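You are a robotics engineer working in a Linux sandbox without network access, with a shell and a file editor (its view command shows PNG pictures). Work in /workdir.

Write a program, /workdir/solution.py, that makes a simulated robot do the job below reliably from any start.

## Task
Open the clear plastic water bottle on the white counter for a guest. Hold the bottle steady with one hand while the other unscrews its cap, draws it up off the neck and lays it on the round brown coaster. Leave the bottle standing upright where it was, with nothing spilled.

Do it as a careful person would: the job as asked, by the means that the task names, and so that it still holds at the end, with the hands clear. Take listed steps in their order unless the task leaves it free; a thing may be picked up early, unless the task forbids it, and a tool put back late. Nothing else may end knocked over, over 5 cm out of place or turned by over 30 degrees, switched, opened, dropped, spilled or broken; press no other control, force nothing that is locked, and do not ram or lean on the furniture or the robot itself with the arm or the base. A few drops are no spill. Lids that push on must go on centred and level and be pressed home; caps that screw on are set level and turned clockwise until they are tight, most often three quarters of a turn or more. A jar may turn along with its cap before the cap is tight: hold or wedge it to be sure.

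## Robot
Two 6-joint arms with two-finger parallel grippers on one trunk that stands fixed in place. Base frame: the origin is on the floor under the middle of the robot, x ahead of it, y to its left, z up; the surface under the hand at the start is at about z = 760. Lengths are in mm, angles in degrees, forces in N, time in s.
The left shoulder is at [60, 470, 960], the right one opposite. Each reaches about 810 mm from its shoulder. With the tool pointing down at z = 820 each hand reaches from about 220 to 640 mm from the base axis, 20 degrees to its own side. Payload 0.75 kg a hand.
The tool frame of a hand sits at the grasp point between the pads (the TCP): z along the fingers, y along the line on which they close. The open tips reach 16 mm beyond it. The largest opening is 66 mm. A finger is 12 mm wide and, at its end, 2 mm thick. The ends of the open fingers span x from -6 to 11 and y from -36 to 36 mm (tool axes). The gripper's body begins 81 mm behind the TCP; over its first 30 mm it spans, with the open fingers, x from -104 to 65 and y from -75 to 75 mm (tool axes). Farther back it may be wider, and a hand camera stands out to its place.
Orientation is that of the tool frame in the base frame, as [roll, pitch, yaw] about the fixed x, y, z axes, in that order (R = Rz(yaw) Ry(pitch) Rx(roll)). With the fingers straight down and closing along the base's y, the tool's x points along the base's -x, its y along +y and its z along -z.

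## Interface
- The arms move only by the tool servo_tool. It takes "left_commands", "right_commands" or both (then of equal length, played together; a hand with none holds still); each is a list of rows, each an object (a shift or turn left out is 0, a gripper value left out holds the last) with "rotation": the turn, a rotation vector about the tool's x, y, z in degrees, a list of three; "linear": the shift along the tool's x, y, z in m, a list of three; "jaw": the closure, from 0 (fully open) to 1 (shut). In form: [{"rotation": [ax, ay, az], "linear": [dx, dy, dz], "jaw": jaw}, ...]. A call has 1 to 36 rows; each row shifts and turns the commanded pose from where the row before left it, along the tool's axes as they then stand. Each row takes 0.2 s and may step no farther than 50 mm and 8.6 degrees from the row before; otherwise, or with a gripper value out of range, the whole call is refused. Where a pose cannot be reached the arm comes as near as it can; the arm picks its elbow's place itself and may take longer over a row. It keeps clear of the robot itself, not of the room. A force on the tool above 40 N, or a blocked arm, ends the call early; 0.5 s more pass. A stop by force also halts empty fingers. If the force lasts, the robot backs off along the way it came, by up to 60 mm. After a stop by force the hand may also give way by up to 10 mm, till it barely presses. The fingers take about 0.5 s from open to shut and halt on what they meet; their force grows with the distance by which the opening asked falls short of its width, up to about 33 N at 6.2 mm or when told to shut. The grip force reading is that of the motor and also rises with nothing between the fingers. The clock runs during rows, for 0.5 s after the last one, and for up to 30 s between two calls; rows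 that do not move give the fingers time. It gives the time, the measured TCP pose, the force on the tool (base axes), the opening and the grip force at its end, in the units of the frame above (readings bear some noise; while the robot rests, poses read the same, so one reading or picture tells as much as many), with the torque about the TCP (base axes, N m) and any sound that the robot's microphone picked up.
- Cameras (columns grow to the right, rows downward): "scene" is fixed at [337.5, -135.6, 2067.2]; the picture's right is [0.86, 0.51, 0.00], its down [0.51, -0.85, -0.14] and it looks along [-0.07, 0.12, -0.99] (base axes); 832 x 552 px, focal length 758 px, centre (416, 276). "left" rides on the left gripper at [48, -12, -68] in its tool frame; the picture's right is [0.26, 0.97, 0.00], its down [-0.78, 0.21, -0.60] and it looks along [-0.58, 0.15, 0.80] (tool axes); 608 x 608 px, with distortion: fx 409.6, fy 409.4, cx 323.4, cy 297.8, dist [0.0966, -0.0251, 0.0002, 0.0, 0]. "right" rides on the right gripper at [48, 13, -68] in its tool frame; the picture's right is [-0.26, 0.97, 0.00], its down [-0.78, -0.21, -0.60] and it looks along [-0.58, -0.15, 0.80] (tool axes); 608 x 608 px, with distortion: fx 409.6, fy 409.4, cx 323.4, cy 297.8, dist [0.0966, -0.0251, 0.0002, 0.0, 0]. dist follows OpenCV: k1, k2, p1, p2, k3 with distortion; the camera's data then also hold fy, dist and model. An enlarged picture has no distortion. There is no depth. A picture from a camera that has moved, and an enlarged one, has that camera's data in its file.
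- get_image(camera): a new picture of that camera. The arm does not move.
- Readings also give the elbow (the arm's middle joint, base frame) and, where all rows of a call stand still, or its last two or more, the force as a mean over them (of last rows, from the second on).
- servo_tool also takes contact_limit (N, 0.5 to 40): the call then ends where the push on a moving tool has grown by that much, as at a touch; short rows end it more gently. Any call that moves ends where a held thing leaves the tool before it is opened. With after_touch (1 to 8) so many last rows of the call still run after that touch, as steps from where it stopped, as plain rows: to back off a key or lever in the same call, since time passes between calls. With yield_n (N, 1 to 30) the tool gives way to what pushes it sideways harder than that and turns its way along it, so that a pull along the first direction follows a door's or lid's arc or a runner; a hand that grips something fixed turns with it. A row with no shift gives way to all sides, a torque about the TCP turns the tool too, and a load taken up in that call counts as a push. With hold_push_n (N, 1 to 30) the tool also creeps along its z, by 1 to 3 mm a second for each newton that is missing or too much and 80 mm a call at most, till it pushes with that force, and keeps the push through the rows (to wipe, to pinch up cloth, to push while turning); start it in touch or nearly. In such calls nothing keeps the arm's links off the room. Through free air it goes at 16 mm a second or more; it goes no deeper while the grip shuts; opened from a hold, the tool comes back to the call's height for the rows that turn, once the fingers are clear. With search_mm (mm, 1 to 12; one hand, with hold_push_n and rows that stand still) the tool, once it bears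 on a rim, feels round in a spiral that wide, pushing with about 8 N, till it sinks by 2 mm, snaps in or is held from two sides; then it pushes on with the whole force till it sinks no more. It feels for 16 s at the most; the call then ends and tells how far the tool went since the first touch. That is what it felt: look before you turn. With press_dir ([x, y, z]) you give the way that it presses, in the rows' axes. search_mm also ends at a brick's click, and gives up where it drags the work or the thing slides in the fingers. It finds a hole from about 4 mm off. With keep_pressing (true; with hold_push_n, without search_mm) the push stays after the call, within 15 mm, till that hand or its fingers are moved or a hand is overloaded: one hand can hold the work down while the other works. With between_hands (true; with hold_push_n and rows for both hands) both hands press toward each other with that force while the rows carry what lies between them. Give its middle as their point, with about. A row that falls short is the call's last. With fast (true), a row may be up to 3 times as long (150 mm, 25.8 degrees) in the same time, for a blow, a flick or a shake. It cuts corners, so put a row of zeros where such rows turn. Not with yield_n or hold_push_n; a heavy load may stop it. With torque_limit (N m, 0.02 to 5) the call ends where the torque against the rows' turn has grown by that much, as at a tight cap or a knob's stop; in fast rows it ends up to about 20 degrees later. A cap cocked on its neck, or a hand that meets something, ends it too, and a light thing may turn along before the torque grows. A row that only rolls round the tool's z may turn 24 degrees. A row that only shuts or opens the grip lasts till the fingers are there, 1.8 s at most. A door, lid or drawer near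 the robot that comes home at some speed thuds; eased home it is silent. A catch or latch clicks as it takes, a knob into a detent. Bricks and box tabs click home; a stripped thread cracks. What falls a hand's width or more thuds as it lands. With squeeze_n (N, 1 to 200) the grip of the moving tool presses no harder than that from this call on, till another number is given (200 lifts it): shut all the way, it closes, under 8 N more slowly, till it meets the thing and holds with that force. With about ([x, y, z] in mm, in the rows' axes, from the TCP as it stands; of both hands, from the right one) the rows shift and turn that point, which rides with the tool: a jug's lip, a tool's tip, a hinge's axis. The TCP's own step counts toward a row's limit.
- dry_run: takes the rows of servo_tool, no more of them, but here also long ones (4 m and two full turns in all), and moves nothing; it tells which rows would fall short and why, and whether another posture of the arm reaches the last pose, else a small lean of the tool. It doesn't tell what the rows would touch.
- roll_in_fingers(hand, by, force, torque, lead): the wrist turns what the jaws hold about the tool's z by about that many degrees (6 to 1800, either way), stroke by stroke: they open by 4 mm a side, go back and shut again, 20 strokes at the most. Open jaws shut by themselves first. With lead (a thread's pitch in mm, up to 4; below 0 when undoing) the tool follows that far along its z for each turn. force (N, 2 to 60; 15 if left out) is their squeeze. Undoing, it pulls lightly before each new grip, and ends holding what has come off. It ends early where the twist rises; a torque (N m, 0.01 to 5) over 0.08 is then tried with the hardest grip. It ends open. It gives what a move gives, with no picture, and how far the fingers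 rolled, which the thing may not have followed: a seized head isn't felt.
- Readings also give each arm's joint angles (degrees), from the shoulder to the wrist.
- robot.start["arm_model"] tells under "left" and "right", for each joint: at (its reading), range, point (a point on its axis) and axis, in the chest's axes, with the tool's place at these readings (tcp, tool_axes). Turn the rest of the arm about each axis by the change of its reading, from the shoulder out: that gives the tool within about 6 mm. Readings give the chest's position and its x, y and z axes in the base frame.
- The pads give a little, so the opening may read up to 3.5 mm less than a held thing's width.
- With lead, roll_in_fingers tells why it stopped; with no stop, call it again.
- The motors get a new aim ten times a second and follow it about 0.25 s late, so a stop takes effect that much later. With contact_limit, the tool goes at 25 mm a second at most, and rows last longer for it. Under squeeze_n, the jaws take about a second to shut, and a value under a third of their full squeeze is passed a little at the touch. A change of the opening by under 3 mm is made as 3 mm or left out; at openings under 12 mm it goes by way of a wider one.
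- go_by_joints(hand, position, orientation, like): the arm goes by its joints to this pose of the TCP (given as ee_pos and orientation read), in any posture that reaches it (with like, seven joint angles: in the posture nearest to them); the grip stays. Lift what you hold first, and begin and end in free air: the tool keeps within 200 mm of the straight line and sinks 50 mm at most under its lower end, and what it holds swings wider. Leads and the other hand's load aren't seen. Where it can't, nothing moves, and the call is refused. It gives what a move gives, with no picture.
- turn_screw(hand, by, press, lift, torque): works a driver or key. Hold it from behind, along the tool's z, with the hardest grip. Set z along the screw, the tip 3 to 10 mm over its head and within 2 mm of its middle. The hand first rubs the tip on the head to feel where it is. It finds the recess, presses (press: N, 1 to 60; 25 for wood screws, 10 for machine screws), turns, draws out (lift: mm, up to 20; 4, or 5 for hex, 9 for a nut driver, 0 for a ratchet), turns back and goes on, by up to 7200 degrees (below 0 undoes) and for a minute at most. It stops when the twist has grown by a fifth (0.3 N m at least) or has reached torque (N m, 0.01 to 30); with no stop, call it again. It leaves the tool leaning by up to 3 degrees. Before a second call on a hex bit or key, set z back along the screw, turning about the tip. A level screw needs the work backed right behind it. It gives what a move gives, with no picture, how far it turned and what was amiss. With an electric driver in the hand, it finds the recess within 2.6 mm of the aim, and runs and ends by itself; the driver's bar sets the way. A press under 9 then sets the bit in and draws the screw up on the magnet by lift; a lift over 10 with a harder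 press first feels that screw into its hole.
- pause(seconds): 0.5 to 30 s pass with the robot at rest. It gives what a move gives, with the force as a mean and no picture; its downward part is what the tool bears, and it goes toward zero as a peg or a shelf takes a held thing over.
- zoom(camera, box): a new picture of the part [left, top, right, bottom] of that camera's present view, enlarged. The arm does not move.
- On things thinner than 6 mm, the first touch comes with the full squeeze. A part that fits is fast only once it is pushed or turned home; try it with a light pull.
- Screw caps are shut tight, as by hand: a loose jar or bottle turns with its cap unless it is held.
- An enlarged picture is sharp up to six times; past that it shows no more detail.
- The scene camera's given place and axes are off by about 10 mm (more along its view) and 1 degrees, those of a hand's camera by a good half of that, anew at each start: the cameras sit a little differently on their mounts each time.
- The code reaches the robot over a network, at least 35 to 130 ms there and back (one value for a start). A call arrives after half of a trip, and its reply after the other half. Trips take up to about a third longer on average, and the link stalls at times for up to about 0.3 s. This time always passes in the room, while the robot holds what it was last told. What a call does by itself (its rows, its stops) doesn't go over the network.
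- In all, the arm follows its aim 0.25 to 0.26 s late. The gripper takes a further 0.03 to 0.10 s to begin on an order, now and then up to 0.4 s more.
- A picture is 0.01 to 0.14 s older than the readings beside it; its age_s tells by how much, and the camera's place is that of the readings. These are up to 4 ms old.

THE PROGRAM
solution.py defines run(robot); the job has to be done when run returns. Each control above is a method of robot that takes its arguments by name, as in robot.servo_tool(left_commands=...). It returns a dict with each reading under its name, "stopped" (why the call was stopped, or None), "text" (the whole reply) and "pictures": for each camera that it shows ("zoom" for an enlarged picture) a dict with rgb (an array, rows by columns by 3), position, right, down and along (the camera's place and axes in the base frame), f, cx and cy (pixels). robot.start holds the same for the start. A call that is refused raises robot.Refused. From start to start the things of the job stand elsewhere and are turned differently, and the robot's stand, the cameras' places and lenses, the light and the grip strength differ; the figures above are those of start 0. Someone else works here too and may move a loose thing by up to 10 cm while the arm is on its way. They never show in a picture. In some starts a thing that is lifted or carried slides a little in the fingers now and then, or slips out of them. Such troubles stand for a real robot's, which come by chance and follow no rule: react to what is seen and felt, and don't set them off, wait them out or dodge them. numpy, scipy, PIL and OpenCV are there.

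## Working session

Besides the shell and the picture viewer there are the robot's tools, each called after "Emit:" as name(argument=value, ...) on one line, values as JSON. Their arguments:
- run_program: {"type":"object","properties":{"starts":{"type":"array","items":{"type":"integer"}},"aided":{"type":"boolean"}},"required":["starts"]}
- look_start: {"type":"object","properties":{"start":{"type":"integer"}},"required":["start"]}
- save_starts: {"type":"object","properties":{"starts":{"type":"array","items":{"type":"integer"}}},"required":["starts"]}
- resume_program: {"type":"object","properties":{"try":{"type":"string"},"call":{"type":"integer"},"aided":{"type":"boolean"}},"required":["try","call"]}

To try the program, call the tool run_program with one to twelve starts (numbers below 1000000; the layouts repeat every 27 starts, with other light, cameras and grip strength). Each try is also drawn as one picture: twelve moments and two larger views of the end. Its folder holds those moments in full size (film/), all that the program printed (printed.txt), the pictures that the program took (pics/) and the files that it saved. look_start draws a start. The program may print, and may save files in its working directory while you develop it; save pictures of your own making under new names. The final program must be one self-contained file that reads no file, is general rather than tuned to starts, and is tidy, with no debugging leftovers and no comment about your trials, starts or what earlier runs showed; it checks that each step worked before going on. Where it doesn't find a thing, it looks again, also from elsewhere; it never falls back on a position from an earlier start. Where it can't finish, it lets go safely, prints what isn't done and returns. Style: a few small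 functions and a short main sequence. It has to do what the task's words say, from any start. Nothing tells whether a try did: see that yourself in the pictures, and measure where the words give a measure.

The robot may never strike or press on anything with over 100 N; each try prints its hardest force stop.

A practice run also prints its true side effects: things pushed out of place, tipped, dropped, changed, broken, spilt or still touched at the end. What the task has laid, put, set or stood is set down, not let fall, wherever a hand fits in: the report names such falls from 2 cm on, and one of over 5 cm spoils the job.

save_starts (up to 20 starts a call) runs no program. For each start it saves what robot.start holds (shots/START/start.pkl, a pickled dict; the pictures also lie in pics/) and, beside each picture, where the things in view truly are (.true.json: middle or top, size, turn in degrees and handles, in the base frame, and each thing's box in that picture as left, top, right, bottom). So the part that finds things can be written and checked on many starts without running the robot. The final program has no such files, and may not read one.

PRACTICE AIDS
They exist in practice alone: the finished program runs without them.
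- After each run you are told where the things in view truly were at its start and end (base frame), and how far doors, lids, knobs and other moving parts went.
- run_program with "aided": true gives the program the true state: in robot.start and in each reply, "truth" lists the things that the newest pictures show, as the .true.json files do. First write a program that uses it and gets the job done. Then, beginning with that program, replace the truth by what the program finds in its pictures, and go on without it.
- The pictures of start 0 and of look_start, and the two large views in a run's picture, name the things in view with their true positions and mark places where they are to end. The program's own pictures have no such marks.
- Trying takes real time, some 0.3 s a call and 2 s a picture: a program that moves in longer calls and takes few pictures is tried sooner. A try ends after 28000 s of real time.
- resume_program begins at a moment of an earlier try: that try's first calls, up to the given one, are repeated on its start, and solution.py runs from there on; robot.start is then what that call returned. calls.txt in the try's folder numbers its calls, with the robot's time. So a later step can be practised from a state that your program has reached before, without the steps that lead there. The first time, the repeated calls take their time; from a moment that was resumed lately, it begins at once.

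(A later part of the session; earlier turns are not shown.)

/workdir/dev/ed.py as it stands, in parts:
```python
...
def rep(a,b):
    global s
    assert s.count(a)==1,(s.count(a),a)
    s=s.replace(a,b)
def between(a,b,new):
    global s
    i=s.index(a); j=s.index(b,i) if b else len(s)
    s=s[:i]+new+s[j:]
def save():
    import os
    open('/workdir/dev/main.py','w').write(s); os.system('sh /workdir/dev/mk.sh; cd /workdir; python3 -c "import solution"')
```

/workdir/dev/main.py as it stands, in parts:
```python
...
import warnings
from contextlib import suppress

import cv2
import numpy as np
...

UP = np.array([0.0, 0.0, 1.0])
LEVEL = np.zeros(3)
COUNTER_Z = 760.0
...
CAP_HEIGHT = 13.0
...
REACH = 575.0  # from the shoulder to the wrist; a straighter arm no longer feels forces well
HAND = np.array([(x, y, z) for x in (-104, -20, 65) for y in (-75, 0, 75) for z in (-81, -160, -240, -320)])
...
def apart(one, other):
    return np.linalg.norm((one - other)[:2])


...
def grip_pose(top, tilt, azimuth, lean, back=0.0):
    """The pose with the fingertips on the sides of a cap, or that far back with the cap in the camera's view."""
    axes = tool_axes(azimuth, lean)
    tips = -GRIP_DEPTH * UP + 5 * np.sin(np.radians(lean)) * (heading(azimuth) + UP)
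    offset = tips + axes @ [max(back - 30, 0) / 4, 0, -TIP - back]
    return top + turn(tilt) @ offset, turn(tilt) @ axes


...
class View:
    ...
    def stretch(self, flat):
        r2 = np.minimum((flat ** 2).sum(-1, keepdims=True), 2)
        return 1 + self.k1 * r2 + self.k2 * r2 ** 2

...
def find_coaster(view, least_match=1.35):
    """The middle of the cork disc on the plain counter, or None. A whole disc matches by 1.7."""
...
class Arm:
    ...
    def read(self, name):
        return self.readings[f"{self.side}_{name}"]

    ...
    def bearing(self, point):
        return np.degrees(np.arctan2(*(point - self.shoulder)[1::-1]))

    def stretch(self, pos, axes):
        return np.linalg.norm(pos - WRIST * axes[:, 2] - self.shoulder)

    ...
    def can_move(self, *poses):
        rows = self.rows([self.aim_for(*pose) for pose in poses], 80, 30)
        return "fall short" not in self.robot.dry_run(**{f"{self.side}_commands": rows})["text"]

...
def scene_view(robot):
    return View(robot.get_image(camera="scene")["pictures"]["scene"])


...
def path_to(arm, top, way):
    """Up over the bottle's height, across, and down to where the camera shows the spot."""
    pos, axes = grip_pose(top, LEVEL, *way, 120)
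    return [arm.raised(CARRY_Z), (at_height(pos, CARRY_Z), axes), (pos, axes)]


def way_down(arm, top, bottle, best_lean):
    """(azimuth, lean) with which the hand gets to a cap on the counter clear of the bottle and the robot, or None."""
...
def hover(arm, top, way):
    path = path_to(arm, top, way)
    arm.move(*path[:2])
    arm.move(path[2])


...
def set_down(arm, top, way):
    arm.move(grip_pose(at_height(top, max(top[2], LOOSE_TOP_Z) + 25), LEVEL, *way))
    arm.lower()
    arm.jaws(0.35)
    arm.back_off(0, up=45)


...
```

```bash
cd /workdir && sed -n 330,800p dev/main.py
```

```text
    def come_in(self, pos, axes):
        """Go to a pose with a run-up along the fingers, so that the joints' friction always acts alike."""
        pos, axes = self.aim_for(pos, axes)
        self.follow([(pos - 25 * axes[:, 2], axes), (pos, axes)], step=10)

    def back_off(self, back, up=0):
        """Rise, then draw back along the fingers."""
        pos, axes = self.aim
        self.follow([(pos + up * UP, axes), (pos + up * UP - back * axes[:, 2], axes)], step=15)

    def raised(self, z):
        pos, axes = self.pose
        return at_height(pos, max(pos[2], z)), axes

    def creep(self, way, seconds):
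        """Push lightly along a direction; gives how far the hand went."""
        before = self.pose[0]
        self.play([{}] * int(5 * seconds), hold_push_n=2, press_dir=(self.pose[1].T @ way).tolist())
        return (self.pose[0] - before) @ way

    def lower(self):
        """Sink till what the hand holds bears on something."""
        seconds = 2.4
        while self.creep(-UP, seconds) > 2:
            seconds = 1
            if self.pose[0][2] < COUNTER_Z - 10:
                raise Trouble("nothing bears the cap")

    def jaws(self, closure):
        self.play([{"jaw": closure}, {}])

    def swing_to(self, pos, axes, like):
        with warnings.catch_warnings():
            warnings.simplefilter("ignore")  # a level hand is at gimbal lock, which does no harm
            angles = Rotation.from_matrix(axes).as_euler("xyz", degrees=True).tolist()
        self.readings.update(self.robot.go_by_joints(hand=self.side, position=pos.tolist(), orientation=angles, like=like))
        self.aim = pos, axes

    def holds_cap(self):
        return 26 < self.read("opening") < 36

    def withdraw(self):
        """Let go, draw back and return to where the arm started."""
        if self.aim is not self.home:
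            if self.holds_cap():
                self.lower()
            self.jaws(0)
            if self.pose[0][2] < CARRY_Z:
                self.back_off(70, up=35)
            self.move(self.raised(CLEAR_Z))
            self.swing_to(*self.home, self.home_joints)
            self.aim, self.tilt = self.home, LEVEL


# ---- Looking for things ----

def scene_view(robot):
    return View(robot.get_image(camera="scene")["pictures"]["scene"])


def close_ups(robot, scene):
    """An enlarged view of each blue patch that the scene camera shows."""
    size = np.array(scene.rgb.shape[1::-1])
    for patch in blue_patches(scene, at_height(WORK_AREA.mean(0), BOTTLE_TOP_Z)):
        corner = np.clip(patch.mean(0) - size / 10, 0, size * 0.8)
        box = np.append(corner, corner + size / 5).astype(int).tolist()
        yield View(robot.zoom(camera="scene", box=box)["pictures"]["zoom"])


def sightings(robot, arms):
    """(cap, coaster) as each camera shows them, first from here and then with the hands at their lookouts."""
    for lookout in [None] + LOOKOUTS:
        for arm in arms if lookout else ():
            x, y, azimuth = lookout
            arm.move((np.array([x, y * arm.sign, CLEAR_Z]), tool_axes(azimuth * arm.sign, 0)))
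        scene = scene_view(robot)
        yield next((cap for cap in map(find_cap, close_ups(robot, scene)) if cap is not None), None), find_coaster(scene)
        for arm in arms:
            view = arm.look()
            yield find_cap(view), find_coaster(view)


def survey(robot, arms):
    """The cap's top and the coaster's middle; for a loose cap from one camera if any shows both."""
    cap = coaster = None
    for seen_cap, seen_coaster in sightings(robot, arms):
        if seen_cap is not None and seen_coaster is not None:
            return seen_cap, seen_coaster
        cap = seen_cap if cap is None else cap
        coaster = seen_coaster if coaster is None else coaster
        if cap is not None and coaster is not None and cap[2] == BOTTLE_TOP_Z:
            break
    if cap is None or coaster is None:
        raise Trouble(f"no camera shows the {'cap' if cap is None else 'coaster'}")
    return cap, coaster


def sight_cap(arm, near, slack):
    """The cap's top as this hand's camera shows it, no farther than slack from where it is expected, or None."""
    view, ringed = arm.look(), near[2] > (BOTTLE_TOP_Z + COUNTER_Z) / 2
    for patch in blue_patches(view, near):
        fits = [fit_cap(view, pixels, arm.tilt, ringed) for pixels in (patch, trim(view, patch))]
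        top, tilt, misfit = min(fits, key=lambda fit: fit[2])
        if misfit < (0.015 if ringed else 0.025) and np.linalg.norm(top - near) < slack and np.abs(tilt).max() < 14:
            arm.tilt = tilt
            return top
    return None


def sight_from(arm, pose, near, slack):
    """Go to a pose and sight the cap; if it doesn't show, look again from beside that pose."""
    pos, axes = pose
    for aside in (0, 6, -6):
        arm.move((pos + aside * axes[:, 1], axes))
        top = sight_cap(arm, near, slack)
        if top is not None:
            return top
    raise Trouble("the cap is not where it was seen before")


def close_in(arm, cap, pose_at, tolerance):
    """Come in to pose_at(cap) till the camera shows the hand there, then shut the jaws."""
    for _ in range(7):
        arm.come_in(*pose_at(cap))
        seen, miss = sight_cap(arm, cap, 20), np.inf
        if seen is not None:
            cap = seen
            pos, axes = pose_at(cap)
            miss = (np.abs(axes.T @ (pos - arm.pose[0])) / tolerance).max()
        if miss < 1:
            break
    if miss > 2.5:
        raise Trouble(f"the {arm.side} hand does not settle at its grip")
    arm.jaws(1)
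    return cap


# ---- Opening the bottle ----

def crosses(arm, bottle, coaster):
    return arm.sign * (coaster[1] - bottle[1]) < 0


def share_out(arms, cap, coaster):
    """(holder, turner): the hand on the coaster's side turns the cap unless the cap or the coaster is too far for it."""
    def drawbacks(arm):
        return max(apart(cap, arm.shoulder), 750), apart(coaster, arm.shoulder) > 750, crosses(arm, cap, coaster)

    return sorted(arms, key=drawbacks, reverse=True)


def plan_swing(turner, cap, holder_azimuth):
    """The least lean that lets the hand swing well round the cap clear of the holder, and the swing's azimuths."""
    clear = [a for a in turner.bearing(cap) + np.arange(-40, 41, 5) if abs(a - holder_azimuth) > 75]
    swings = {lean: [a for a in clear if turner.stretch(*grip_pose(cap, LEVEL, a, lean)) < REACH]
              for lean in range(30, 80, 5)}
    lean = max(swings, key=lambda lean: min(len(swings[lean]), 14 if lean <= 40 else 9))
    if len(swings[lean]) < 5:
        raise Trouble("the cap is out of reach")
    return lean, np.linspace(swings[lean][0], swings[lean][-1], 5)


def hold_bottle(holder, turner, cap):
    """Take the bottle by its shoulder with a level hand; gives that hand's azimuth and the cap as the turner sees it."""
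    azimuth = holder.bearing(cap) - 12 * holder.sign
    level = tool_axes(azimuth, 90)
    holder.swing_to(at_height(cap - 130 * heading(azimuth), CLEAR_Z), level, [abs(azimuth), 0, 0, 135, 0, -55, 0])
    for slack in (170, 30):
        lean, swing = plan_swing(turner, cap, azimuth)
        pos, axes = grip_pose(at_height(cap, BOTTLE_TOP_Z), LEVEL, swing[2], lean, 130)
        cap = sight_from(turner, (at_height(pos, max(pos[2], CARRY_Z)), axes), cap, slack)
        holder.move((at_height(cap - 100 * heading(azimuth), CLEAR_Z), level))

    def pose_at(top, back=0):
        axes = turn(holder.tilt) @ level
        return top + HOLD_DEPTH * axes[:, 0] - back * axes[:, 2], axes

    top = sight_from(holder, (at_height(cap - 90 * heading(azimuth), BOTTLE_TOP_Z - 5), level), cap, 60)
    holder.come_in(*pose_at(top, 45))
    close_in(holder, sight_from(holder, pose_at(top, 40), top, 25), pose_at, [3, 1.5, 4])
    if not 36 < holder.read("opening") < 54:
        raise Trouble("the bottle is not in the hand")
    return azimuth, cap


def rehearse(turner, cap, lean, swing):
    """Swing the open hand round above the cap and note the aims that keep it on the cap's axis."""
    for back in (70, 28):
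        cap = sight_from(turner, grip_pose(cap, turner.tilt, swing[0], lean, back), cap, 35)
    first = cap, turner.tilt
    aims = [turner.aim_for(*grip_pose(cap, turner.tilt, swing[0], lean))]
    for before, azimuth in zip(swing, swing[1:]):
        old, new = (grip_pose(cap, turner.tilt, a, lean, 28) for a in (before, azimuth))
        turner.follow([(turner.aim[0] + new[0] - old[0], new[1] @ old[1].T @ turner.aim[1])])
        seen = sight_cap(turner, cap, 25)
        cap = cap if seen is None else seen
        aims.append(turner.aim_for(*grip_pose(cap, turner.tilt, azimuth, lean)))
    return first, [(pos - aims[0][0], axes @ aims[0][1].T) for pos, axes in aims[1:]]


def pull_off(turner, up):
    """Pull lightly: a cap on its thread hardly gives, and a free one is drawn up clear of the neck."""
    risen = 0
    with suppress(Trouble):
        risen = turner.creep(up, 3)
    if 6 < risen < 30:
        turner.creep(up, 1.5 if risen > 18 else 3)
    return risen > 6


def unscrew(turner, cap, lean, swing):
    """Turn the cap stroke by stroke till it comes off."""
    (cap, tilt), stroke = rehearse(turner, cap, lean, swing)
    for _ in range(int(800 / (swing[-1] - swing[0]))):
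        turner.tilt = tilt
        turner.move(grip_pose(cap, tilt, swing[0], lean, 30))
        cap = close_in(turner, cap, lambda top: grip_pose(top, tilt, swing[0], lean), 1.8)
        if turner.holds_cap():
            pos, axes = turner.aim
            turner.follow([(pos + shift, twist @ axes) for shift, twist in stroke], spin=4)
            turner.turned += swing[-1] - swing[0]
            if turner.turned > LEAST_TURN and pull_off(turner, turn(tilt) @ UP):
                return
        turner.jaws(0)
        turner.back_off(25)
    raise Trouble("the cap does not come off")


def open_bottle(holder, turner, cap, coaster):
    """Gives the hand that has the cap, its lean and the bottle's top."""
    azimuth, bottle = hold_bottle(holder, turner, cap)
    lean, swing = plan_swing(turner, bottle, azimuth)
    unscrew(turner, bottle, lean, swing)
    if crosses(turner, bottle, coaster):
        turner.move(turner.raised(CARRY_Z))
        holder.withdraw()
    return turner, lean, bottle


# ---- Moving the cap ----

def path_to(arm, top, way):
    """Up over the bottle's height, across, and down to where the camera shows the spot."""
    pos, axes = grip_pose(top, LEVEL, *way, 120)
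    return [arm.raised(CARRY_Z), (at_height(pos, CARRY_Z), axes), (pos, axes)]


def way_down(arm, top, bottle, best_lean):
    """(azimuth, lean) with which the hand gets to a cap on the counter clear of the bottle and the robot, or None."""
    for lean in (min(best_lean, 40), 30, 20, 45):
        for side in (30, 15, 0, -15, -30, 50, -50, 70, -70):
            way = arm.bearing(top) + arm.sign * side, lean
            pos, axes = grip_pose(top - 10 * UP, LEVEL, *way)
            clear = min(apart(point, bottle) for point in pos + HAND @ axes.T) > 55
            if clear and arm.stretch(pos, axes) < REACH + 10 and arm.can_move(*path_to(arm, top, way), (pos, axes)):
                return way
    return None


def hover(arm, top, way):
    path = path_to(arm, top, way)
    arm.move(*path[:2])
    arm.move(path[2])


def pick_up(arms, cap, coaster, bottle):
    """Take a loose cap off the counter; gives the hand that has it and its lean."""
    for arm in sorted(arms, key=lambda arm: apart(coaster, arm.shoulder)):
        way = way_down(arm, cap, bottle, 30)
        if way:
            hover(arm, cap, way)
            for back, slack in ((110, 70), (45, 30)):
                cap = sight_from(arm, grip_pose(cap, LEVEL, *way, back), cap, slack)
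            close_in(arm, cap, lambda top: grip_pose(top + 2.5 * UP, LEVEL, *way), 2.0)
            if not arm.holds_cap():
                raise Trouble("the loose cap is not in the hand")
            arm.back_off(0, up=50)
            return arm, way[1]
    raise Trouble("the loose cap is out of reach")


def set_down(arm, top, way):
    arm.move(grip_pose(at_height(top, max(top[2], LOOSE_TOP_Z) + 25), LEVEL, *way))
    arm.lower()
    arm.jaws(0.35)
    arm.back_off(0, up=45)


def lay_cap(arm, lean, coaster, bottle):
    """Lay the cap on the coaster or, failing that, on the counter between where the coaster was and the bottle."""
    spots = np.linspace(at_height(coaster, LOOSE_TOP_Z), at_height(bottle, LOOSE_TOP_Z), 10)
    for _ in range(4):
        top = at_height(coaster, COASTER_Z + CAP_HEIGHT)
        way = way_down(arm, top, bottle, lean)
        if way is None:
            break
        hover(arm, top, way)
        seen = find_coaster(arm.look(), 0.9)
        if seen is not None and apart(seen, coaster) < 60:
            return set_down(arm, seen + CAP_HEIGHT * UP, way)
        if seen is None:
            seen = find_coaster(scene_view(arm.robot))
        coaster = coaster if seen is None else seen
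    for spot in spots:
        way = apart(spot, coaster) > COASTER_RADIUS + 30 and way_down(arm, spot, bottle, lean)
        if way:
            hover(arm, spot, way)
            return set_down(arm, spot, way)
    raise Trouble("there is no way down for the cap")


def withdraw(arms):
    for arm in sorted(arms, key=lambda arm: arm.pose[1][2, 2]):
        arm.withdraw()


def run(robot):
    readings = dict(robot.start)
    arms = [Arm(robot, side, readings) for side in ("left", "right")]
    hand, bottle, problem = None, None, "it was not seen there"
    for _ in range(9):
        try:
            if hand is None or not hand.holds_cap():
                hand = None
                withdraw(arms)
                cap, coaster = survey(robot, arms)
                if cap[2] == BOTTLE_TOP_Z or bottle is None:
                    bottle = at_height(cap, BOTTLE_TOP_Z)
                    hand, lean, bottle = open_bottle(*share_out(arms, bottle, coaster), bottle, coaster)
                elif apart(cap, coaster) > COASTER_RADIUS - 14:
                    hand, lean = pick_up(arms, cap, coaster, bottle)
                else:
                    print("Done: the bottle is open and its cap lies on the coaster.")
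                    return
            lay_cap(hand, lean, coaster, bottle)
        except (Trouble, robot.Refused) as trouble:
            problem = trouble
    with suppress(Trouble, robot.Refused):
        withdraw(arms)
    print(f"Not done: the cap is not on the coaster, as {problem}.")
```

```bash
cd /workdir && cat dev/ed.py dev/mk.sh dev/spy.py dev/tail.py dev/lg.sh; ls; ls dev
```

```text
s=open('/workdir/dev/main.py').read()
def rep(a,b):
    global s
    assert s.count(a)==1,(s.count(a),a)
    s=s.replace(a,b)
def between(a,b,new):
    global s
    i=s.index(a); j=s.index(b,i) if b else len(s)
    s=s[:i]+new+s[j:]
def save():
    import os
    open('/workdir/dev/main.py','w').write(s); os.system('sh /workdir/dev/mk.sh; cd /workdir; python3 -c "import solution"')
cd /workdir; cat dev/main.py dev/spy.py dev/tail.py > solution.py


class Spy:
    def __init__(self, robot):
        self._r, self._f, self._n, self._pics = robot, open("log.txt", "w"), 0, []
        self.start, self.Refused = robot.start, robot.Refused
        np.set_printoptions(precision=1, suppress=True, linewidth=200)

    def note(self, *a):
        print("   #", *a, file=self._f, flush=True)

    def __getattr__(self, name):
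        def call(**kw):
            self._n += 1
            try:
                r = getattr(self._r, name)(**kw)
            except self.Refused as e:
                self.note("REFUSED", name, e)
                raise
            s = f"{self._n} {name[:5]} "
            for k, v in kw.items():
                s += f"{k[0]}x{len(v)}{' jaw=%.2f' % v[0]['jaw'] if 'jaw' in v[0] else ''} " if k.endswith("commands") else f"{v} " if k in ("camera", "hand") else "" if isinstance(v, list) else f"{k}={v} "
            for h in ("left", "right"):
                if (h + "_commands" in kw or kw.get("hand") == h) and h + "_ee_pos" in r:
                    s += f"t={r['time']:.0f} p={np.array(r[h + '_ee_pos'])} F={np.round(r[h + '_wrist_force']).astype(int)} Tz={r[h + '_torque'][2]} o={r[h + '_opening']} g={r[h + '_finger_force']} "
            for t in r.get("truth", []):
                if t["name"] in ("lid", "water bottle"):
                    s += f"| {t['name'][0]} {np.array(t['centre']).astype(int)} y{t['yaw']:.0f} t{t['tilt']} "
            if r.get("stopped"):
                s += f" STOP {r['stopped']}"
            extra = [l for l in r.get("text", "").split("\n") if l and not l.startswith(("time", "left_", "right_", "chest", "taken", "left joints", "right joints"))]
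            print(s, *extra, file=self._f, flush=True)
            return r
        return call


_run = run


def run(robot):
    spy = Spy(robot)
    def short(v):
        if isinstance(v, (tuple, list)): return '(' + ', '.join(short(x) for x in v) + ')'
        if isinstance(v, Arm): return v.side
        if isinstance(v, float): return f'{v:.3g}'
        return str(v)
    def wrap(name, show=lambda a, r: short(r)):
        f = globals()[name]
        def g(*a, **k):
            r = f(*a, **k); spy.note(name, show(a, r)); return r
        globals()[name] = g
    for n in ('fit_cap', 'find_cap', 'fit_rim', 'find_coaster', 'survey', 'share_out', 'plan_swing', 'way_down'): wrap(n)
    init = Trouble.__init__
    def tinit(self, m): spy.note('TROUBLE', m); print(f'[{spy._n}] trouble:', m); Exception.__init__(self, m)
    Trouble.__init__ = tinit
    _run(spy)
grep -v ' get_i' /workdir/runs/$1/log.txt | sed -e 's/  */ /g' -e 's/\[ /[/g' -e 's/servo //' -e 's/Tz=[^ ]* //' | cut -c1-${2:-130}
dev
pics
runs
shots
solution.py
start0
base.py
coaster.py
e1.py
e2.py
e3.py
e4.py
e5.py
e6.py
ed.py
fing.py
fing2.py
fitsheet.py
lg.sh
lib.py
main.py
main_v1.py
mk.sh
off.pkl
picof.py
plan.py
pulls.py
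reach.py
replay.py
sheet.py
slide.py
spy.py
tail.py
truth.pkl
util.py
```

```bash
cd /workdir && cat > /tmp/p.py <<'EOF'
exec(open('/workdir/dev/ed.py').read())
rep("from contextlib import suppress\n","from contextlib import suppress\nfrom itertools import product\n")
rep("UP = np.array([0.0, 0.0, 1.0])\n","AHEAD, UP = np.array([1.0, 0.0, 0.0]), np.array([0.0, 0.0, 1.0])\n")
between("def way_down(","def hover(",'''def way_down(arm, top, bottle, best_lean):
    """(azimuth, lean) with which the hand gets to a cap on the counter clear of the bottle and the robot, or None."""
    leans, sides = dict.fromkeys([min(best_lean, 40), 30, 20, 45]), (30, 15, 0, -15, -30, 50, -50, 70, -70)
    for spare, lean, side in product((35, 0, -20), leans, sides):  # room to spare toward the robot
        way = arm.bearing(top) + arm.sign * side, lean
        pos, axes = grip_pose(top - 15 * UP, LEVEL, *way)
        clear = min(apart(point, bottle) for point in pos + HAND @ axes.T) > 55
        if clear and arm.stretch(pos, axes) < REACH + 12:
            if arm.can_move(*path_to(arm, top, way), (pos - spare * AHEAD, axes)):
                return way
    return None


''')
rep('''        if seen is not None and apart(seen, coaster) < 60:
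            return set_down(arm, seen + CAP_HEIGHT * UP, way)
        if seen is None:
            seen = find_coaster(scene_view(arm.robot))
''','''        if seen is None:
            seen = find_coaster(scene_view(arm.robot))
        elif apart(seen, coaster) < 60:
            for spot in seen + CAP_HEIGHT * UP + np.outer([0, 10, 20], AHEAD):
                if arm.can_move(grip_pose(spot - 15 * UP, LEVEL, *way)):
                    return set_down(arm, spot, way)
''')
save()
EOF
python3 /tmp/p.py; sed -n '/^def lay_cap/,/^def withdraw/p' dev/main.py
```

```text
def lay_cap(arm, lean, coaster, bottle):
    """Lay the cap on the coaster or, failing that, on the counter between where the coaster was and the bottle."""
    spots = np.linspace(at_height(coaster, LOOSE_TOP_Z), at_height(bottle, LOOSE_TOP_Z), 10)
    for _ in range(4):
        top = at_height(coaster, COASTER_Z + CAP_HEIGHT)
        way = way_down(arm, top, bottle, lean)
        if way is None:
            break
        hover(arm, top, way)
        seen = find_coaster(arm.look(), 0.9)
        if seen is None:
            seen = find_coaster(scene_view(arm.robot))
        elif apart(seen, coaster) < 60:
            for spot in seen + CAP_HEIGHT * UP + np.outer([0, 10, 20], AHEAD):
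                if arm.can_move(grip_pose(spot - 15 * UP, LEVEL, *way)):
                    return set_down(arm, spot, way)
        coaster = coaster if seen is None else seen
    for spot in spots:
        way = apart(spot, coaster) > COASTER_RADIUS + 30 and way_down(arm, spot, bottle, lean)
        if way:
            hover(arm, spot, way)
            return set_down(arm, spot, way)
    raise Trouble("there is no way down for the cap")


def withdraw(arms):
```

Emit:
run_program(starts=[13,14,10,16,23,1,3,5,6,7,8,9], aided=true)

```text
start 13: the program ran to its end; ended at 130 s after 94 calls; force stops 0; side effects: none; picture: runs/017_start13/film.png
truly, at the start (base frame, mm): water bottle middle [340.0, 103.0, 866.0], turned 64.0 degrees; coaster middle [277.0, -113.0, 763.0], turned 16.0 degrees; lid middle [340.0, 103.0, 970.0], turned 64.0 degrees; amber glass middle [540.0, 320.0, 821.0], turned 20.0 degrees; used clear glass middle [550.0, 180.0, 819.0], turned 0.0 degrees
truly, at the end (base frame, mm): water bottle middle [336.0, 98.0, 866.0], turned 64.0 degrees; coaster middle [277.0, -112.0, 763.0], turned 16.0 degrees; lid middle [294.0, -125.0, 772.0], turned -12.0 degrees; amber glass middle [540.0, 320.0, 821.0], turned 20.0 degrees; used clear glass middle [550.0, 180.0, 819.0], turned 0.0 degrees
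truly, parts that move: top right drawer unit drawer slides from 0 (shut) to 455 (open) mm: 0 at the start, 0 to 0 on the way, 0 at the end; second right drawer unit drawer slides from 0 (shut) to 455 (open) mm: 0 at the start, 0 to 0 on the way, 0 at the end
Done: the bottle is open and its cap lies on the coaster.

start 14: the program ran to its end; ended at 145 s after 114 calls; force stops 0; side effects: none; picture: runs/017_start14/film.png
truly, at the start (base frame, mm): water bottle middle [415.0, 138.0, 866.0], turned 43.0 degrees; coaster middle [282.0, -269.0, 763.0], turned 101.0 degrees; lid middle [415.0, 138.0, 970.0], turned 43.0 degrees; amber glass middle [540.0, 320.0, 821.0], turned 20.0 degrees; used clear glass middle [550.0, 180.0, 819.0], turned 0.0 degrees
truly, at the end (base frame, mm): water bottle middle [416.0, 137.0, 866.0], turned 47.0 degrees; coaster middle [283.0, -268.0, 763.0], turned 101.0 degrees; lid middle [297.0, -269.0, 772.0], turned -39.0 degrees; amber glass middle [540.0, 320.0, 821.0], turned 20.0 degrees; used clear glass middle [550.0, 180.0, 819.0], turned 0.0 degrees
truly, parts that move: top right drawer unit drawer slides from 0 (shut) to 455 (open) mm: 0 at the start, 0 to 0 on the way, 0 at the end
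Done: the bottle is open and its cap lies on the coaster.

start 10: the program ran to its end; ended at 139 s after 99 calls; force stops 0; side effects: none; picture: runs/017_start10/film.png
truly, at the start (base frame, mm): water bottle middle [418.0, -76.0, 866.0], turned 6.0 degrees; coaster middle [312.0, -281.0, 763.0], turned 86.0 degrees; lid middle [418.0, -76.0, 970.0], turned 6.0 degrees; used clear glass middle [600.0, 180.0, 819.0], turned 0.0 degrees
truly, at the end (base frame, mm): water bottle middle [416.0, -80.0, 866.0], turned 6.0 degrees; coaster middle [312.0, -284.0, 763.0], turned 86.0 degrees; lid middle [318.0, -277.0, 772.0], turned -59.0 degrees; used clear glass middle [600.0, 180.0, 819.0], turned 0.0 degrees
truly, parts that move: top right drawer unit drawer slides from 0 (shut) to 455 (open) mm: 0 at the start, 0 to 0 on the way, 0 at the end; second right drawer unit drawer slides from 0 (shut) to 455 (open) mm: 0 at the start, 0 to 0 on the way, 0 at the end
Done: the bottle is open and its cap lies on the coaster.

start 16: the program ran to its end; ended at 142 s after 101 calls; force stops 0; side effects: none; picture: runs/017_start16/film.png
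truly, at the start (base frame, mm): water bottle middle [412.0, 68.0, 866.0], turned -66.0 degrees; coaster middle [307.0, -259.0, 763.0], turned 178.0 degrees; lid middle [412.0, 68.0, 970.0], turned -66.0 degrees; amber glass middle [590.0, 270.0, 821.0], turned 20.0 degrees; used clear glass middle [600.0, 130.0, 819.0], turned 0.0 degrees
truly, at the end (base frame, mm): water bottle middle [411.0, 61.0, 866.0], turned -67.0 degrees; coaster middle [308.0, -258.0, 763.0], turned 178.0 degrees; lid middle [300.0, -265.0, 772.0], turned -142.0 degrees; amber glass middle [590.0, 270.0, 821.0], turned 20.0 degrees; used clear glass middle [600.0, 130.0, 819.0], turned 0.0 degrees
truly, parts that move: top right drawer unit drawer slides from 0 (shut) to 455 (open) mm: 0 at the start, 0 to 0 on the way, 0 at the end; second right drawer unit drawer slides from 0 (shut) to 455 (open) mm: 0 at the start, 0 to 0 on the way, 0 at the end
Done: the bottle is open and its cap lies on the coaster.

start 23: the program ran to its end; ended at 136 s after 100 calls; force stops 0; side effects: none; picture: runs/017_start23/film.png
truly, at the start (base frame, mm): water bottle middle [388.0, -39.0, 866.0], turned 171.0 degrees; coaster middle [316.0, -212.0, 763.0], turned 75.0 degrees; lid middle [388.0, -39.0, 970.0], turned 171.0 degrees; used clear glass middle [600.0, 130.0, 819.0], turned 0.0 degrees
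truly, at the end (base frame, mm): water bottle middle [385.0, -43.0, 866.0], turned 171.0 degrees; coaster middle [316.0, -213.0, 763.0], turned 76.0 degrees; lid middle [314.0, -211.0, 772.0], turned 78.0 degrees; used clear glass middle [600.0, 130.0, 819.0], turned 0.0 degrees; amber glass middle [590.0, 270.0, 821.0], turned 20.0 degrees
truly, parts that move: top right drawer unit drawer slides from 0 (shut) to 455 (open) mm: 0 at the start, 0 to 0 on the way, 0 at the end; second right drawer unit drawer slides from 0 (shut) to 455 (open) mm: 0 at the start, 0 to 0 on the way, 0 at the end
Done: the bottle is open and its cap lies on the coaster.

start 1: the program ran to its end; ended at 123 s after 89 calls; force stops 0; side effects: none; picture: runs/017_start1/film.png
truly, at the start (base frame, mm): water bottle middle [466.0, -2.0, 866.0], turned -23.0 degrees; coaster middle [345.0, -54.0, 763.0], turned -79.0 degrees; lid middle [466.0, -2.0, 970.0], turned -23.0 degrees; used clear glass middle [600.0, 230.0, 819.0], turned 0.0 degrees
truly, at the end (base frame, mm): water bottle middle [463.0, -7.0, 866.0], turned -23.0 degrees; coaster middle [345.0, -55.0, 763.0], turned -79.0 degrees; lid middle [340.0, -55.0, 772.0], turned -157.0 degrees; used clear glass middle [600.0, 230.0, 819.0], turned 0.0 degrees
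truly, parts that move: top right drawer unit drawer slides from 0 (shut) to 455 (open) mm: 0 at the start, 0 to 0 on the way, 0 at the end
Done: the bottle is open and its cap lies on the coaster.

start 3: the program ran to its end; ended at 141 s after 101 calls; force stops 0; side effects: none; picture: runs/017_start3/film.png
truly, at the start (base frame, mm): water bottle middle [357.0, -34.0, 866.0], turned 4.0 degrees; coaster middle [440.0, -337.0, 763.0], turned -144.0 degrees; lid middle [357.0, -34.0, 970.0], turned 4.0 degrees; used clear glass middle [600.0, 130.0, 819.0], turned 0.0 degrees
truly, at the end (base frame, mm): water bottle middle [353.0, -43.0, 866.0], turned 4.0 degrees; coaster middle [438.0, -342.0, 763.0], turned -144.0 degrees; lid middle [441.0, -338.0, 772.0], turned -143.0 degrees; used clear glass middle [600.0, 130.0, 819.0], turned 0.0 degrees; amber glass middle [590.0, 270.0, 821.0], turned 20.0 degrees
Done: the bottle is open and its cap lies on the coaster.

start 5: the program ran to its end; ended at 138 s after 96 calls; force stops 0; side effects: none; picture: runs/017_start5/film.png
truly, at the start (base frame, mm): water bottle middle [438.0, -63.0, 866.0], turned 150.0 degrees; coaster middle [388.0, -186.0, 763.0], turned -63.0 degrees; lid middle [438.0, -63.0, 970.0], turned 150.0 degrees; used clear glass middle [600.0, 130.0, 819.0], turned 0.0 degrees
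truly, at the end (base frame, mm): water bottle middle [435.0, -68.0, 866.0], turned 152.0 degrees; coaster middle [389.0, -185.0, 763.0], turned -63.0 degrees; lid middle [387.0, -183.0, 772.0], turned 39.0 degrees
truly, parts that move: top right drawer unit drawer slides from 0 (shut) to 455 (open) mm: 0 at the start, 0 to 0 on the way, 0 at the end
Done: the bottle is open and its cap lies on the coaster.

start 6: the program ran to its end; ended at 129 s after 87 calls; force stops 0; side effects: none; picture: runs/017_start6/film.png
truly, at the start (base frame, mm): water bottle middle [302.0, -38.0, 866.0], turned -34.0 degrees; coaster middle [434.0, -160.0, 763.0], turned 51.0 degrees; lid middle [302.0, -38.0, 970.0], turned -35.0 degrees; used clear glass middle [600.0, 180.0, 819.0], turned 0.0 degrees
truly, at the end (base frame, mm): water bottle middle [298.0, -41.0, 866.0], turned -32.0 degrees; coaster middle [436.0, -159.0, 763.0], turned 51.0 degrees; lid middle [436.0, -158.0, 772.0], turned -169.0 degrees; used clear glass middle [600.0, 180.0, 819.0], turned 0.0 degrees
truly, parts that move: top right drawer unit drawer slides from 0 (shut) to 455 (open) mm: 0 at the start, 0 to 0 on the way, 0 at the end; second right drawer unit drawer slides from 0 (shut) to 455 (open) mm: 0 at the start, 0 to 0 on the way, 0 at the end
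Done: the bottle is open and its cap lies on the coaster.

start 7: the program ran to its end; ended at 133 s after 93 calls; force stops 0; side effects: none; picture: runs/017_start7/film.png
truly, at the start (base frame, mm): water bottle middle [406.0, -85.0, 866.0], turned 174.0 degrees; coaster middle [486.0, -207.0, 763.0], turned -180.0 degrees; lid middle [406.0, -85.0, 970.0], turned 174.0 degrees; used clear glass middle [600.0, 180.0, 819.0], turned 0.0 degrees
truly, at the end (base frame, mm): water bottle middle [405.0, -92.0, 866.0], turned 178.0 degrees; coaster middle [486.0, -207.0, 763.0], turned -180.0 degrees; lid middle [486.0, -211.0, 772.0], turned 47.0 degrees
truly, parts that move: top right drawer unit drawer slides from 0 (shut) to 455 (open) mm: 0 at the start, 0 to 0 on the way, 0 at the end
Done: the bottle is open and its cap lies on the coaster.

start 8: the program ran to its end; ended at 138 s after 93 calls; force stops 0; side effects: none; picture: runs/017_start8/film.png
truly, at the start (base frame, mm): water bottle middle [338.0, 7.0, 866.0], turned -122.0 degrees; coaster middle [338.0, -265.0, 763.0], turned -8.0 degrees; lid middle [338.0, 7.0, 970.0], turned -122.0 degrees; amber glass middle [590.0, 220.0, 821.0], turned 20.0 degrees; used clear glass middle [600.0, 80.0, 819.0], turned 0.0 degrees
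truly, at the end (base frame, mm): water bottle middle [335.0, 3.0, 866.0], turned -122.0 degrees; coaster middle [337.0, -270.0, 763.0], turned -7.0 degrees; lid middle [337.0, -273.0, 772.0], turned 98.0 degrees; amber glass middle [590.0, 220.0, 821.0], turned 20.0 degrees; used clear glass middle [600.0, 80.0, 819.0], turned 0.0 degrees
truly, parts that move: top right drawer unit drawer slides from 0 (shut) to 455 (open) mm: 0 at the start, 0 to 0 on the way, 0 at the end; second right drawer unit drawer slides from 0 (shut) to 455 (open) mm: 0 at the start, 0 to 0 on the way, 0 at the end
Done: the bottle is open and its cap lies on the coaster.

start 9: the program ran to its end; ended at 126 s after 86 calls; force stops 0; side effects: none; picture: runs/017_start9/film.png
truly, at the start (base frame, mm): water bottle middle [353.0, -25.0, 866.0], turned 116.0 degrees; coaster middle [369.0, -223.0, 763.0], turned -178.0 degrees; lid middle [353.0, -25.0, 970.0], turned 116.0 degrees; used clear glass middle [550.0, 180.0, 819.0], turned 0.0 degrees; amber glass middle [540.0, 320.0, 821.0], turned 20.0 degrees
truly, at the end (base frame, mm): water bottle middle [351.0, -30.0, 866.0], turned 116.0 degrees; coaster middle [369.0, -230.0, 763.0], turned -178.0 degrees; lid middle [361.0, -231.0, 772.0], turned -17.0 degrees; used clear glass middle [550.0, 180.0, 819.0], turned 0.0 degrees; amber glass middle [540.0, 320.0, 821.0], turned 20.0 degrees
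Done: the bottle is open and its cap lies on the coaster.
```

```bash
cd /workdir && for s in 13 14 9 3; do echo == $s; sh dev/lg.sh 017_start$s 170 | grep -v 'dry_r' | grep -v '# fit' | tail -n 28 | head -n 18; done; grep -l TROUBLE runs/017*/log.txt; grep -c dry_r runs/017*/log.txt
```

```text
== 13
66 rx15 hold_push_n=2 t=94 p=[327. 96.6 1038.6] F=[1 1 -8] o=30.4 g=32.6 | w [337 97 867] y64 t1 | l [331 90 1026] y18 t2 
 # way_down (72.7, 40)
71 rx14 t=98 p=[254.5 -210.2 1064.2] F=[8 11 3] o=30.4 g=33.3 | w [337 97 867] y64 t1 | l [255 -211 1048] y-9 t7 
72 rx9 t=100 p=[254.4 -208.5 866.8] F=[2 0 5] o=30.4 g=32.9 | w [337 97 867] y64 t1 | l [264 -201 859] y-10 t7 
 # find_coaster [271.1 -123. 753.6]
76 rx5 t=102 p=[276.7 -132.8 804. ] F=[-6 -8 5] o=30.4 g=33.1 | w [337 97 867] y64 t1 | l [289 -126 797] y-11 t7 
77 rx12 hold_push_n=2 t=105 p=[277.2 -132.4 789.9] F=[-5 -6 7] o=30.4 g=33.0 | w [337 97 867] y64 t1 | l [292 -126 783] y-12 t7 
78 rx5 hold_push_n=2 t=107 p=[277.1 -132.5 783.9] F=[-4 -6 8] o=30.4 g=33.1 | w [337 97 867] y64 t1 | l [292 -126 778] y-12 t6 
79 rx5 hold_push_n=2 t=108 p=[277.3 -131.8 780.3] F=[-5 -7 11] o=30.4 g=32.7 | w [337 97 867] y64 t1 | l [293 -125 774] y-12 t6 
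80 rx5 hold_push_n=2 t=110 p=[277.8 -131. 780.1] F=[-7 -8 8] o=30.4 g=33.0 | w [337 97 867] y64 t1 | l [293 -124 774] y-12 t6 
81 rx2 jaw=0.35 t=111 p=[276.8 -131.3 779.2] F=[-7 -7 6] o=43.3 g=0.0 | w [337 97 867] y64 t1 | l [295 -125 772] y-12 t0 
82 rx5 t=112 p=[274.8 -132.8 812.2] F=[7 6 -10] o=43.3 g=0.1 | w [337 97 867] y64 t1 | l [294 -125 772] y-12 t0 
83 rx2 jaw=0.00 t=114 p=[275. -133.2 812.1] F=[6 6 -10] o=65.9 g=0.1 | w [337 97 867] y64 t1 | l [294 -125 772] y-12 t0 
84 rx8 t=116 p=[266. -170.7 905.1] F=[7 13 -6] o=65.9 g=0.0 | w [337 97 867] y64 t1 | l [294 -125 772] y-12 t0 
85 rx8 t=118 p=[262.3 -175.2 1088.2] F=[2 4 -10] o=65.9 g=0.0 | w [337 97 867] y64 t1 | l [294 -125 772] y-12 t0 
86 go_by right t=120 p=[286.6 -50.5 1097.4] F=[-13 -24 -15] o=65.9 g=0.1 | w [337 97 867] y64 t1 | l [294 -125 772] y-12 t0 
87 lx2 jaw=0.00 t=121 p=[333.5 92. 921.5] F=[0 0 5] o=65.9 g=0.0 | w [336 98 866] y64 t0 | l [294 -125 772] y-12 t0 
88 lx8 t=124 p=[305.1 155.2 946.5] F=[6 -8 -10] o=65.9 g=0.1 | w [336 98 866] y64 t0 | l [294 -125 772] y-12 t0 
== 14
80 rx6 t=97 p=[401.8 133.3 981.9] F=[-9 -21 1] o=65.9 g=0.0 | w [415 137 867] y46 t0 | l [415 136 973] y-98 t0 
82 rx6 t=99 p=[402.8 135.6 982.8] F=[-9 -22 -1] o=65.9 g=0.1 | w [415 137 867] y46 t0 | l [415 136 973] y-98 t0 
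84 rx2 jaw=1.00 t=100 p=[403.3 136.1 983.9] F=[-6 -10 2] o=30.3 g=29.7 | w [415 137 867] y46 t0 | l [416 136 973] y-98 t0 
85 rx16 t=104 p=[419. 124.1 995.9] F=[-15 -16 1] o=30.3 g=29.4 | w [415 136 867] y46 t1 | l [413 133 977] y-43 t1 
86 rx15 hold_push_n=2 t=108 p=[419.8 125.7 1018.9] F=[-4 -5 -6] o=30.3 g=29.6 | w [415 137 867] y46 t1 | l [415 133 998] y-43 t1 
87 rx7 hold_push_n=2 t=110 p=[420.2 126.3 1035.1] F=[-1 0 -8] o=30.3 g=29.9 | w [415 137 867] y46 t1 | l [416 133 1014] y-44 t2 
 # way_down (89.8, 40)
95 rx22 t=115 p=[254.1 -371. 1074.7] F=[11 -1 1] o=30.3 g=29.8 | w [415 137 867] y46 t0 | l [250 -370 1058] y-38 t22 
96 rx9 t=118 p=[285.2 -387.4 864.2] F=[1 0 6] o=30.3 g=30.1 | w [415 137 867] y47 t0 | l [280 -382 851] y-37 t23 
 # find_coaster [295. -274.5 764.8]
99 rx5 t=119 p=[299.1 -283.5 802.8] F=[-9 -3 7] o=30.3 g=29.7 | w [415 137 867] y47 t0 | l [294 -276 791] y-37 t22 
100 rx12 hold_push_n=2 t=122 p=[299.3 -282.1 792.3] F=[-8 -1 7] o=30.3 g=29.9 | w [416 137 867] y47 t0 | l [295 -274 781] y-37 t22 
101 rx5 hold_push_n=2 t=124 p=[299.5 -281.5 789.1] F=[-8 -3 9] o=30.3 g=29.6 | w [416 137 867] y47 t0 | l [295 -273 778] y-37 t22 
102 rx5 hold_push_n=2 t=125 p=[300.3 -281.2 789. ] F=[-8 -2 6] o=30.3 g=29.6 | w [416 137 867] y47 t0 | l [296 -273 778] y-37 t22 
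103 rx2 jaw=0.35 t=127 p=[300.5 -281.2 789. ] F=[-4 -2 6] o=43.3 g=0.1 | w [416 137 867] y47 t0 | l [297 -269 772] y-39 t0 
104 rx5 t=128 p=[297.6 -283.4 825.8] F=[5 2 -12] o=43.3 g=0.0 | w [416 137 867] y47 t0 | l [297 -269 772] y-39 t0 
105 rx2 jaw=0.00 t=129 p=[297.2 -283.1 826.2] F=[4 2 -9] o=65.9 g=0.0 | w [416 137 867] y47 t0 | l [297 -269 772] y-39 t0 
106 rx8 t=132 p=[298. -326. 912.7] F=[2 2 -11] o=65.9 g=0.1 | w [416 137 867] y47 t0 | l [297 -269 772] y-39 t0 
== 9
58 rx6 t=78 p=[350.8 -31.7 988.6] F=[1 3 6] o=65.9 g=0.1 | w [351 -30 867] y116 t1 | l [352 -29 973] y-7 t1 
60 rx6 t=80 p=[351.5 -34.6 983.7] F=[-1 3 6] o=65.9 g=0.0 | w [351 -30 867] y116 t1 | l [352 -29 973] y-7 t1 
62 rx2 jaw=1.00 t=82 p=[352.1 -34.7 983. ] F=[-2 1 6] o=30.5 g=30.6 | w [351 -30 867] y116 t1 | l [352 -28 973] y-7 t1 
63 rx22 t=86 p=[353. -34.7 990.1] F=[-12 -10 -3] o=30.5 g=30.7 | w [351 -30 867] y116 t0 | l [350 -30 974] y72 t2 
64 rx15 hold_push_n=2 t=90 p=[352.7 -34.3 1008.1] F=[-5 -6 -6] o=30.4 g=30.9 | w [351 -30 867] y116 t0 | l [350 -30 992] y72 t3 
65 rx7 hold_push_n=2 t=92 p=[352.9 -34.6 1017.1] F=[-2 -2 -7] o=30.4 g=30.4 | w [351 -30 867] y116 t0 | l [350 -30 1001] y72 t3 
 # way_down (6.99, 30)
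67 rx16 t=96 p=[285.1 -244.4 1053. ] F=[8 10 3] o=30.4 g=30.2 | w [351 -29 867] y116 t0 | l [288 -240 1045] y-18 t1 
68 rx8 t=98 p=[283.4 -247.7 883.5] F=[0 2 6] o=30.4 g=30.2 | w [351 -29 867] y116 t0 | l [285 -240 874] y-18 t2 
 # find_coaster [367.9 -231.4 760.5]
71 rx5 t=100 p=[359.6 -235. 801.8] F=[-8 -7 6] o=30.4 g=30.5 | w [351 -29 867] y116 t0 | l [360 -227 791] y-17 t3 
72 rx12 hold_push_n=2 t=103 p=[361.4 -234. 791.5] F=[-6 -3 7] o=30.4 g=30.7 | w [351 -29 867] y116 t0 | l [362 -226 780] y-17 t3 
73 rx5 hold_push_n=2 t=104 p=[361.5 -233.9 786.7] F=[-4 -3 6] o=30.4 g=30.2 | w [351 -29 867] y116 t0 | l [362 -226 775] y-17 t3 
74 rx5 hold_push_n=2 t=106 p=[362.5 -233.3 784.7] F=[-7 -4 9] o=30.4 g=30.6 | w [352 -29 867] y116 t0 | l [362 -225 773] y-17 t3 
75 rx2 jaw=0.35 t=108 p=[361.7 -233.4 784.4] F=[-2 -2 1] o=43.3 g=0.0 | w [352 -29 867] y116 t0 | l [362 -229 772] y-17 t0 
76 rx5 t=109 p=[357.5 -237.5 813.9] F=[-1 -1 -10] o=43.4 g=0.1 | w [352 -29 867] y116 t0 | l [361 -231 772] y-17 t0 
77 rx2 jaw=0.00 t=111 p=[356.7 -238.4 813.5] F=[-2 -4 -1] o=65.9 g=0.0 | w [352 -29 867] y116 t0 | l [361 -231 772] y-17 t0 
78 rx8 t=113 p=[329.3 -238.4 913.5] F=[7 6 -6] o=65.9 g=0.0 | w [352 -29 867] y116 t0 | l [361 -231 772] y-17 t0 
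== 3
74 rx6 t=93 p=[348.8 -24.6 991.1] F=[0 3 6] o=66.0 g=0.1 | w [353 -41 867] y3 t2 | l [352 -37 973] y-115 t2 
76 rx2 jaw=1.00 t=95 p=[350.9 -25.9 990.7] F=[-1 -4 4] o=30.6 g=32.7 | w [353 -40 867] y4 t2 | l [354 -36 973] y-115 t2 
77 rx23 t=100 p=[349.2 -32. 986.5] F=[-12 -13 -1] o=30.3 g=33.2 | w [353 -40 867] y4 t2 | l [351 -36 980] y-33 t5 
78 rx15 hold_push_n=2 t=103 p=[347.3 -32.5 998.5] F=[-5 -7 -8] o=30.3 g=32.7 | w [353 -40 867] y3 t2 | l [349 -36 992] y-33 t5 
79 rx15 hold_push_n=2 t=107 p=[343.9 -32. 1020.1] F=[0 -1 -10] o=30.3 g=33.0 | w [353 -40 867] y4 t2 | l [345 -36 1013] y-32 t6 
 # way_down (-9.73, 30)
81 rx19 t=111 p=[333.7 -318.7 1054. ] F=[9 10 4] o=29.9 g=33.3 | w [353 -40 867] y4 t2 | l [328 -322 1038] y-140 t2 
82 rx8 t=114 p=[333. -324.5 885.2] F=[0 4 7] o=29.9 g=33.0 | w [353 -40 867] y4 t2 | l [330 -334 872] y-144 t2 
 # find_coaster [449. -322.4 769.9]
85 rx6 t=116 p=[441.4 -322.7 808. ] F=[-10 -4 5] o=29.9 g=33.3 | w [353 -40 867] y4 t2 | l [441 -335 796] y-143 t1 
86 rx12 hold_push_n=2 t=119 p=[443.1 -322.8 796.7] F=[-6 -3 6] o=29.9 g=33.4 | w [353 -40 867] y4 t2 | l [443 -336 785] y-144 t1 
87 rx5 hold_push_n=2 t=120 p=[443.4 -322.1 791.3] F=[-6 -2 6] o=29.9 g=33.5 | w [353 -40 867] y4 t2 | l [444 -335 779] y-143 t1 
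88 rx5 hold_push_n=2 t=122 p=[443.6 -322.7 786.2] F=[-6 -2 6] o=29.9 g=32.9 | w [353 -40 867] y4 t2 | l [444 -336 774] y-144 t1 
89 rx5 hold_push_n=2 t=123 p=[444.8 -322.4 785.8] F=[-7 -4 6] o=29.9 g=32.6 | w [353 -40 867] y4 t2 | l [445 -335 774] y-143 t1 
90 rx2 jaw=0.35 t=124 p=[445.7 -321.1 786. ] F=[-2 0 8] o=42.9 g=0.0 | w [353 -40 867] y4 t2 | l [445 -337 772] y-143 t0 
91 rx5 t=126 p=[438.4 -323.6 814.8] F=[2 1 -9] o=42.9 g=0.0 | w [354 -40 867] y4 t2 | l [441 -338 772] y-143 t0 
92 rx2 jaw=0.00 t=127 p=[438.5 -324.1 815.2] F=[2 0 -9] o=65.9 g=0.1 | w [354 -40 867] y4 t2 | l [441 -338 772] y-143 t0 
93 rx8 t=129 p=[411.5 -316.9 914.8] F=[11 5 -6] o=65.9 g=0.0 | w [354 -40 867] y4 t2 | l [441 -338 772] y-143 t0 
runs/017_start1/log.txt:2
runs/017_start10/log.txt:5
runs/017_start13/log.txt:6
runs/017_start14/log.txt:8
runs/017_start16/log.txt:6
runs/017_start23/log.txt:9
runs/017_start3/log.txt:2
runs/017_start5/log.txt:2
runs/017_start6/log.txt:2
runs/017_start7/log.txt:2
runs/017_start8/log.txt:2
runs/017_start9/log.txt:2
```

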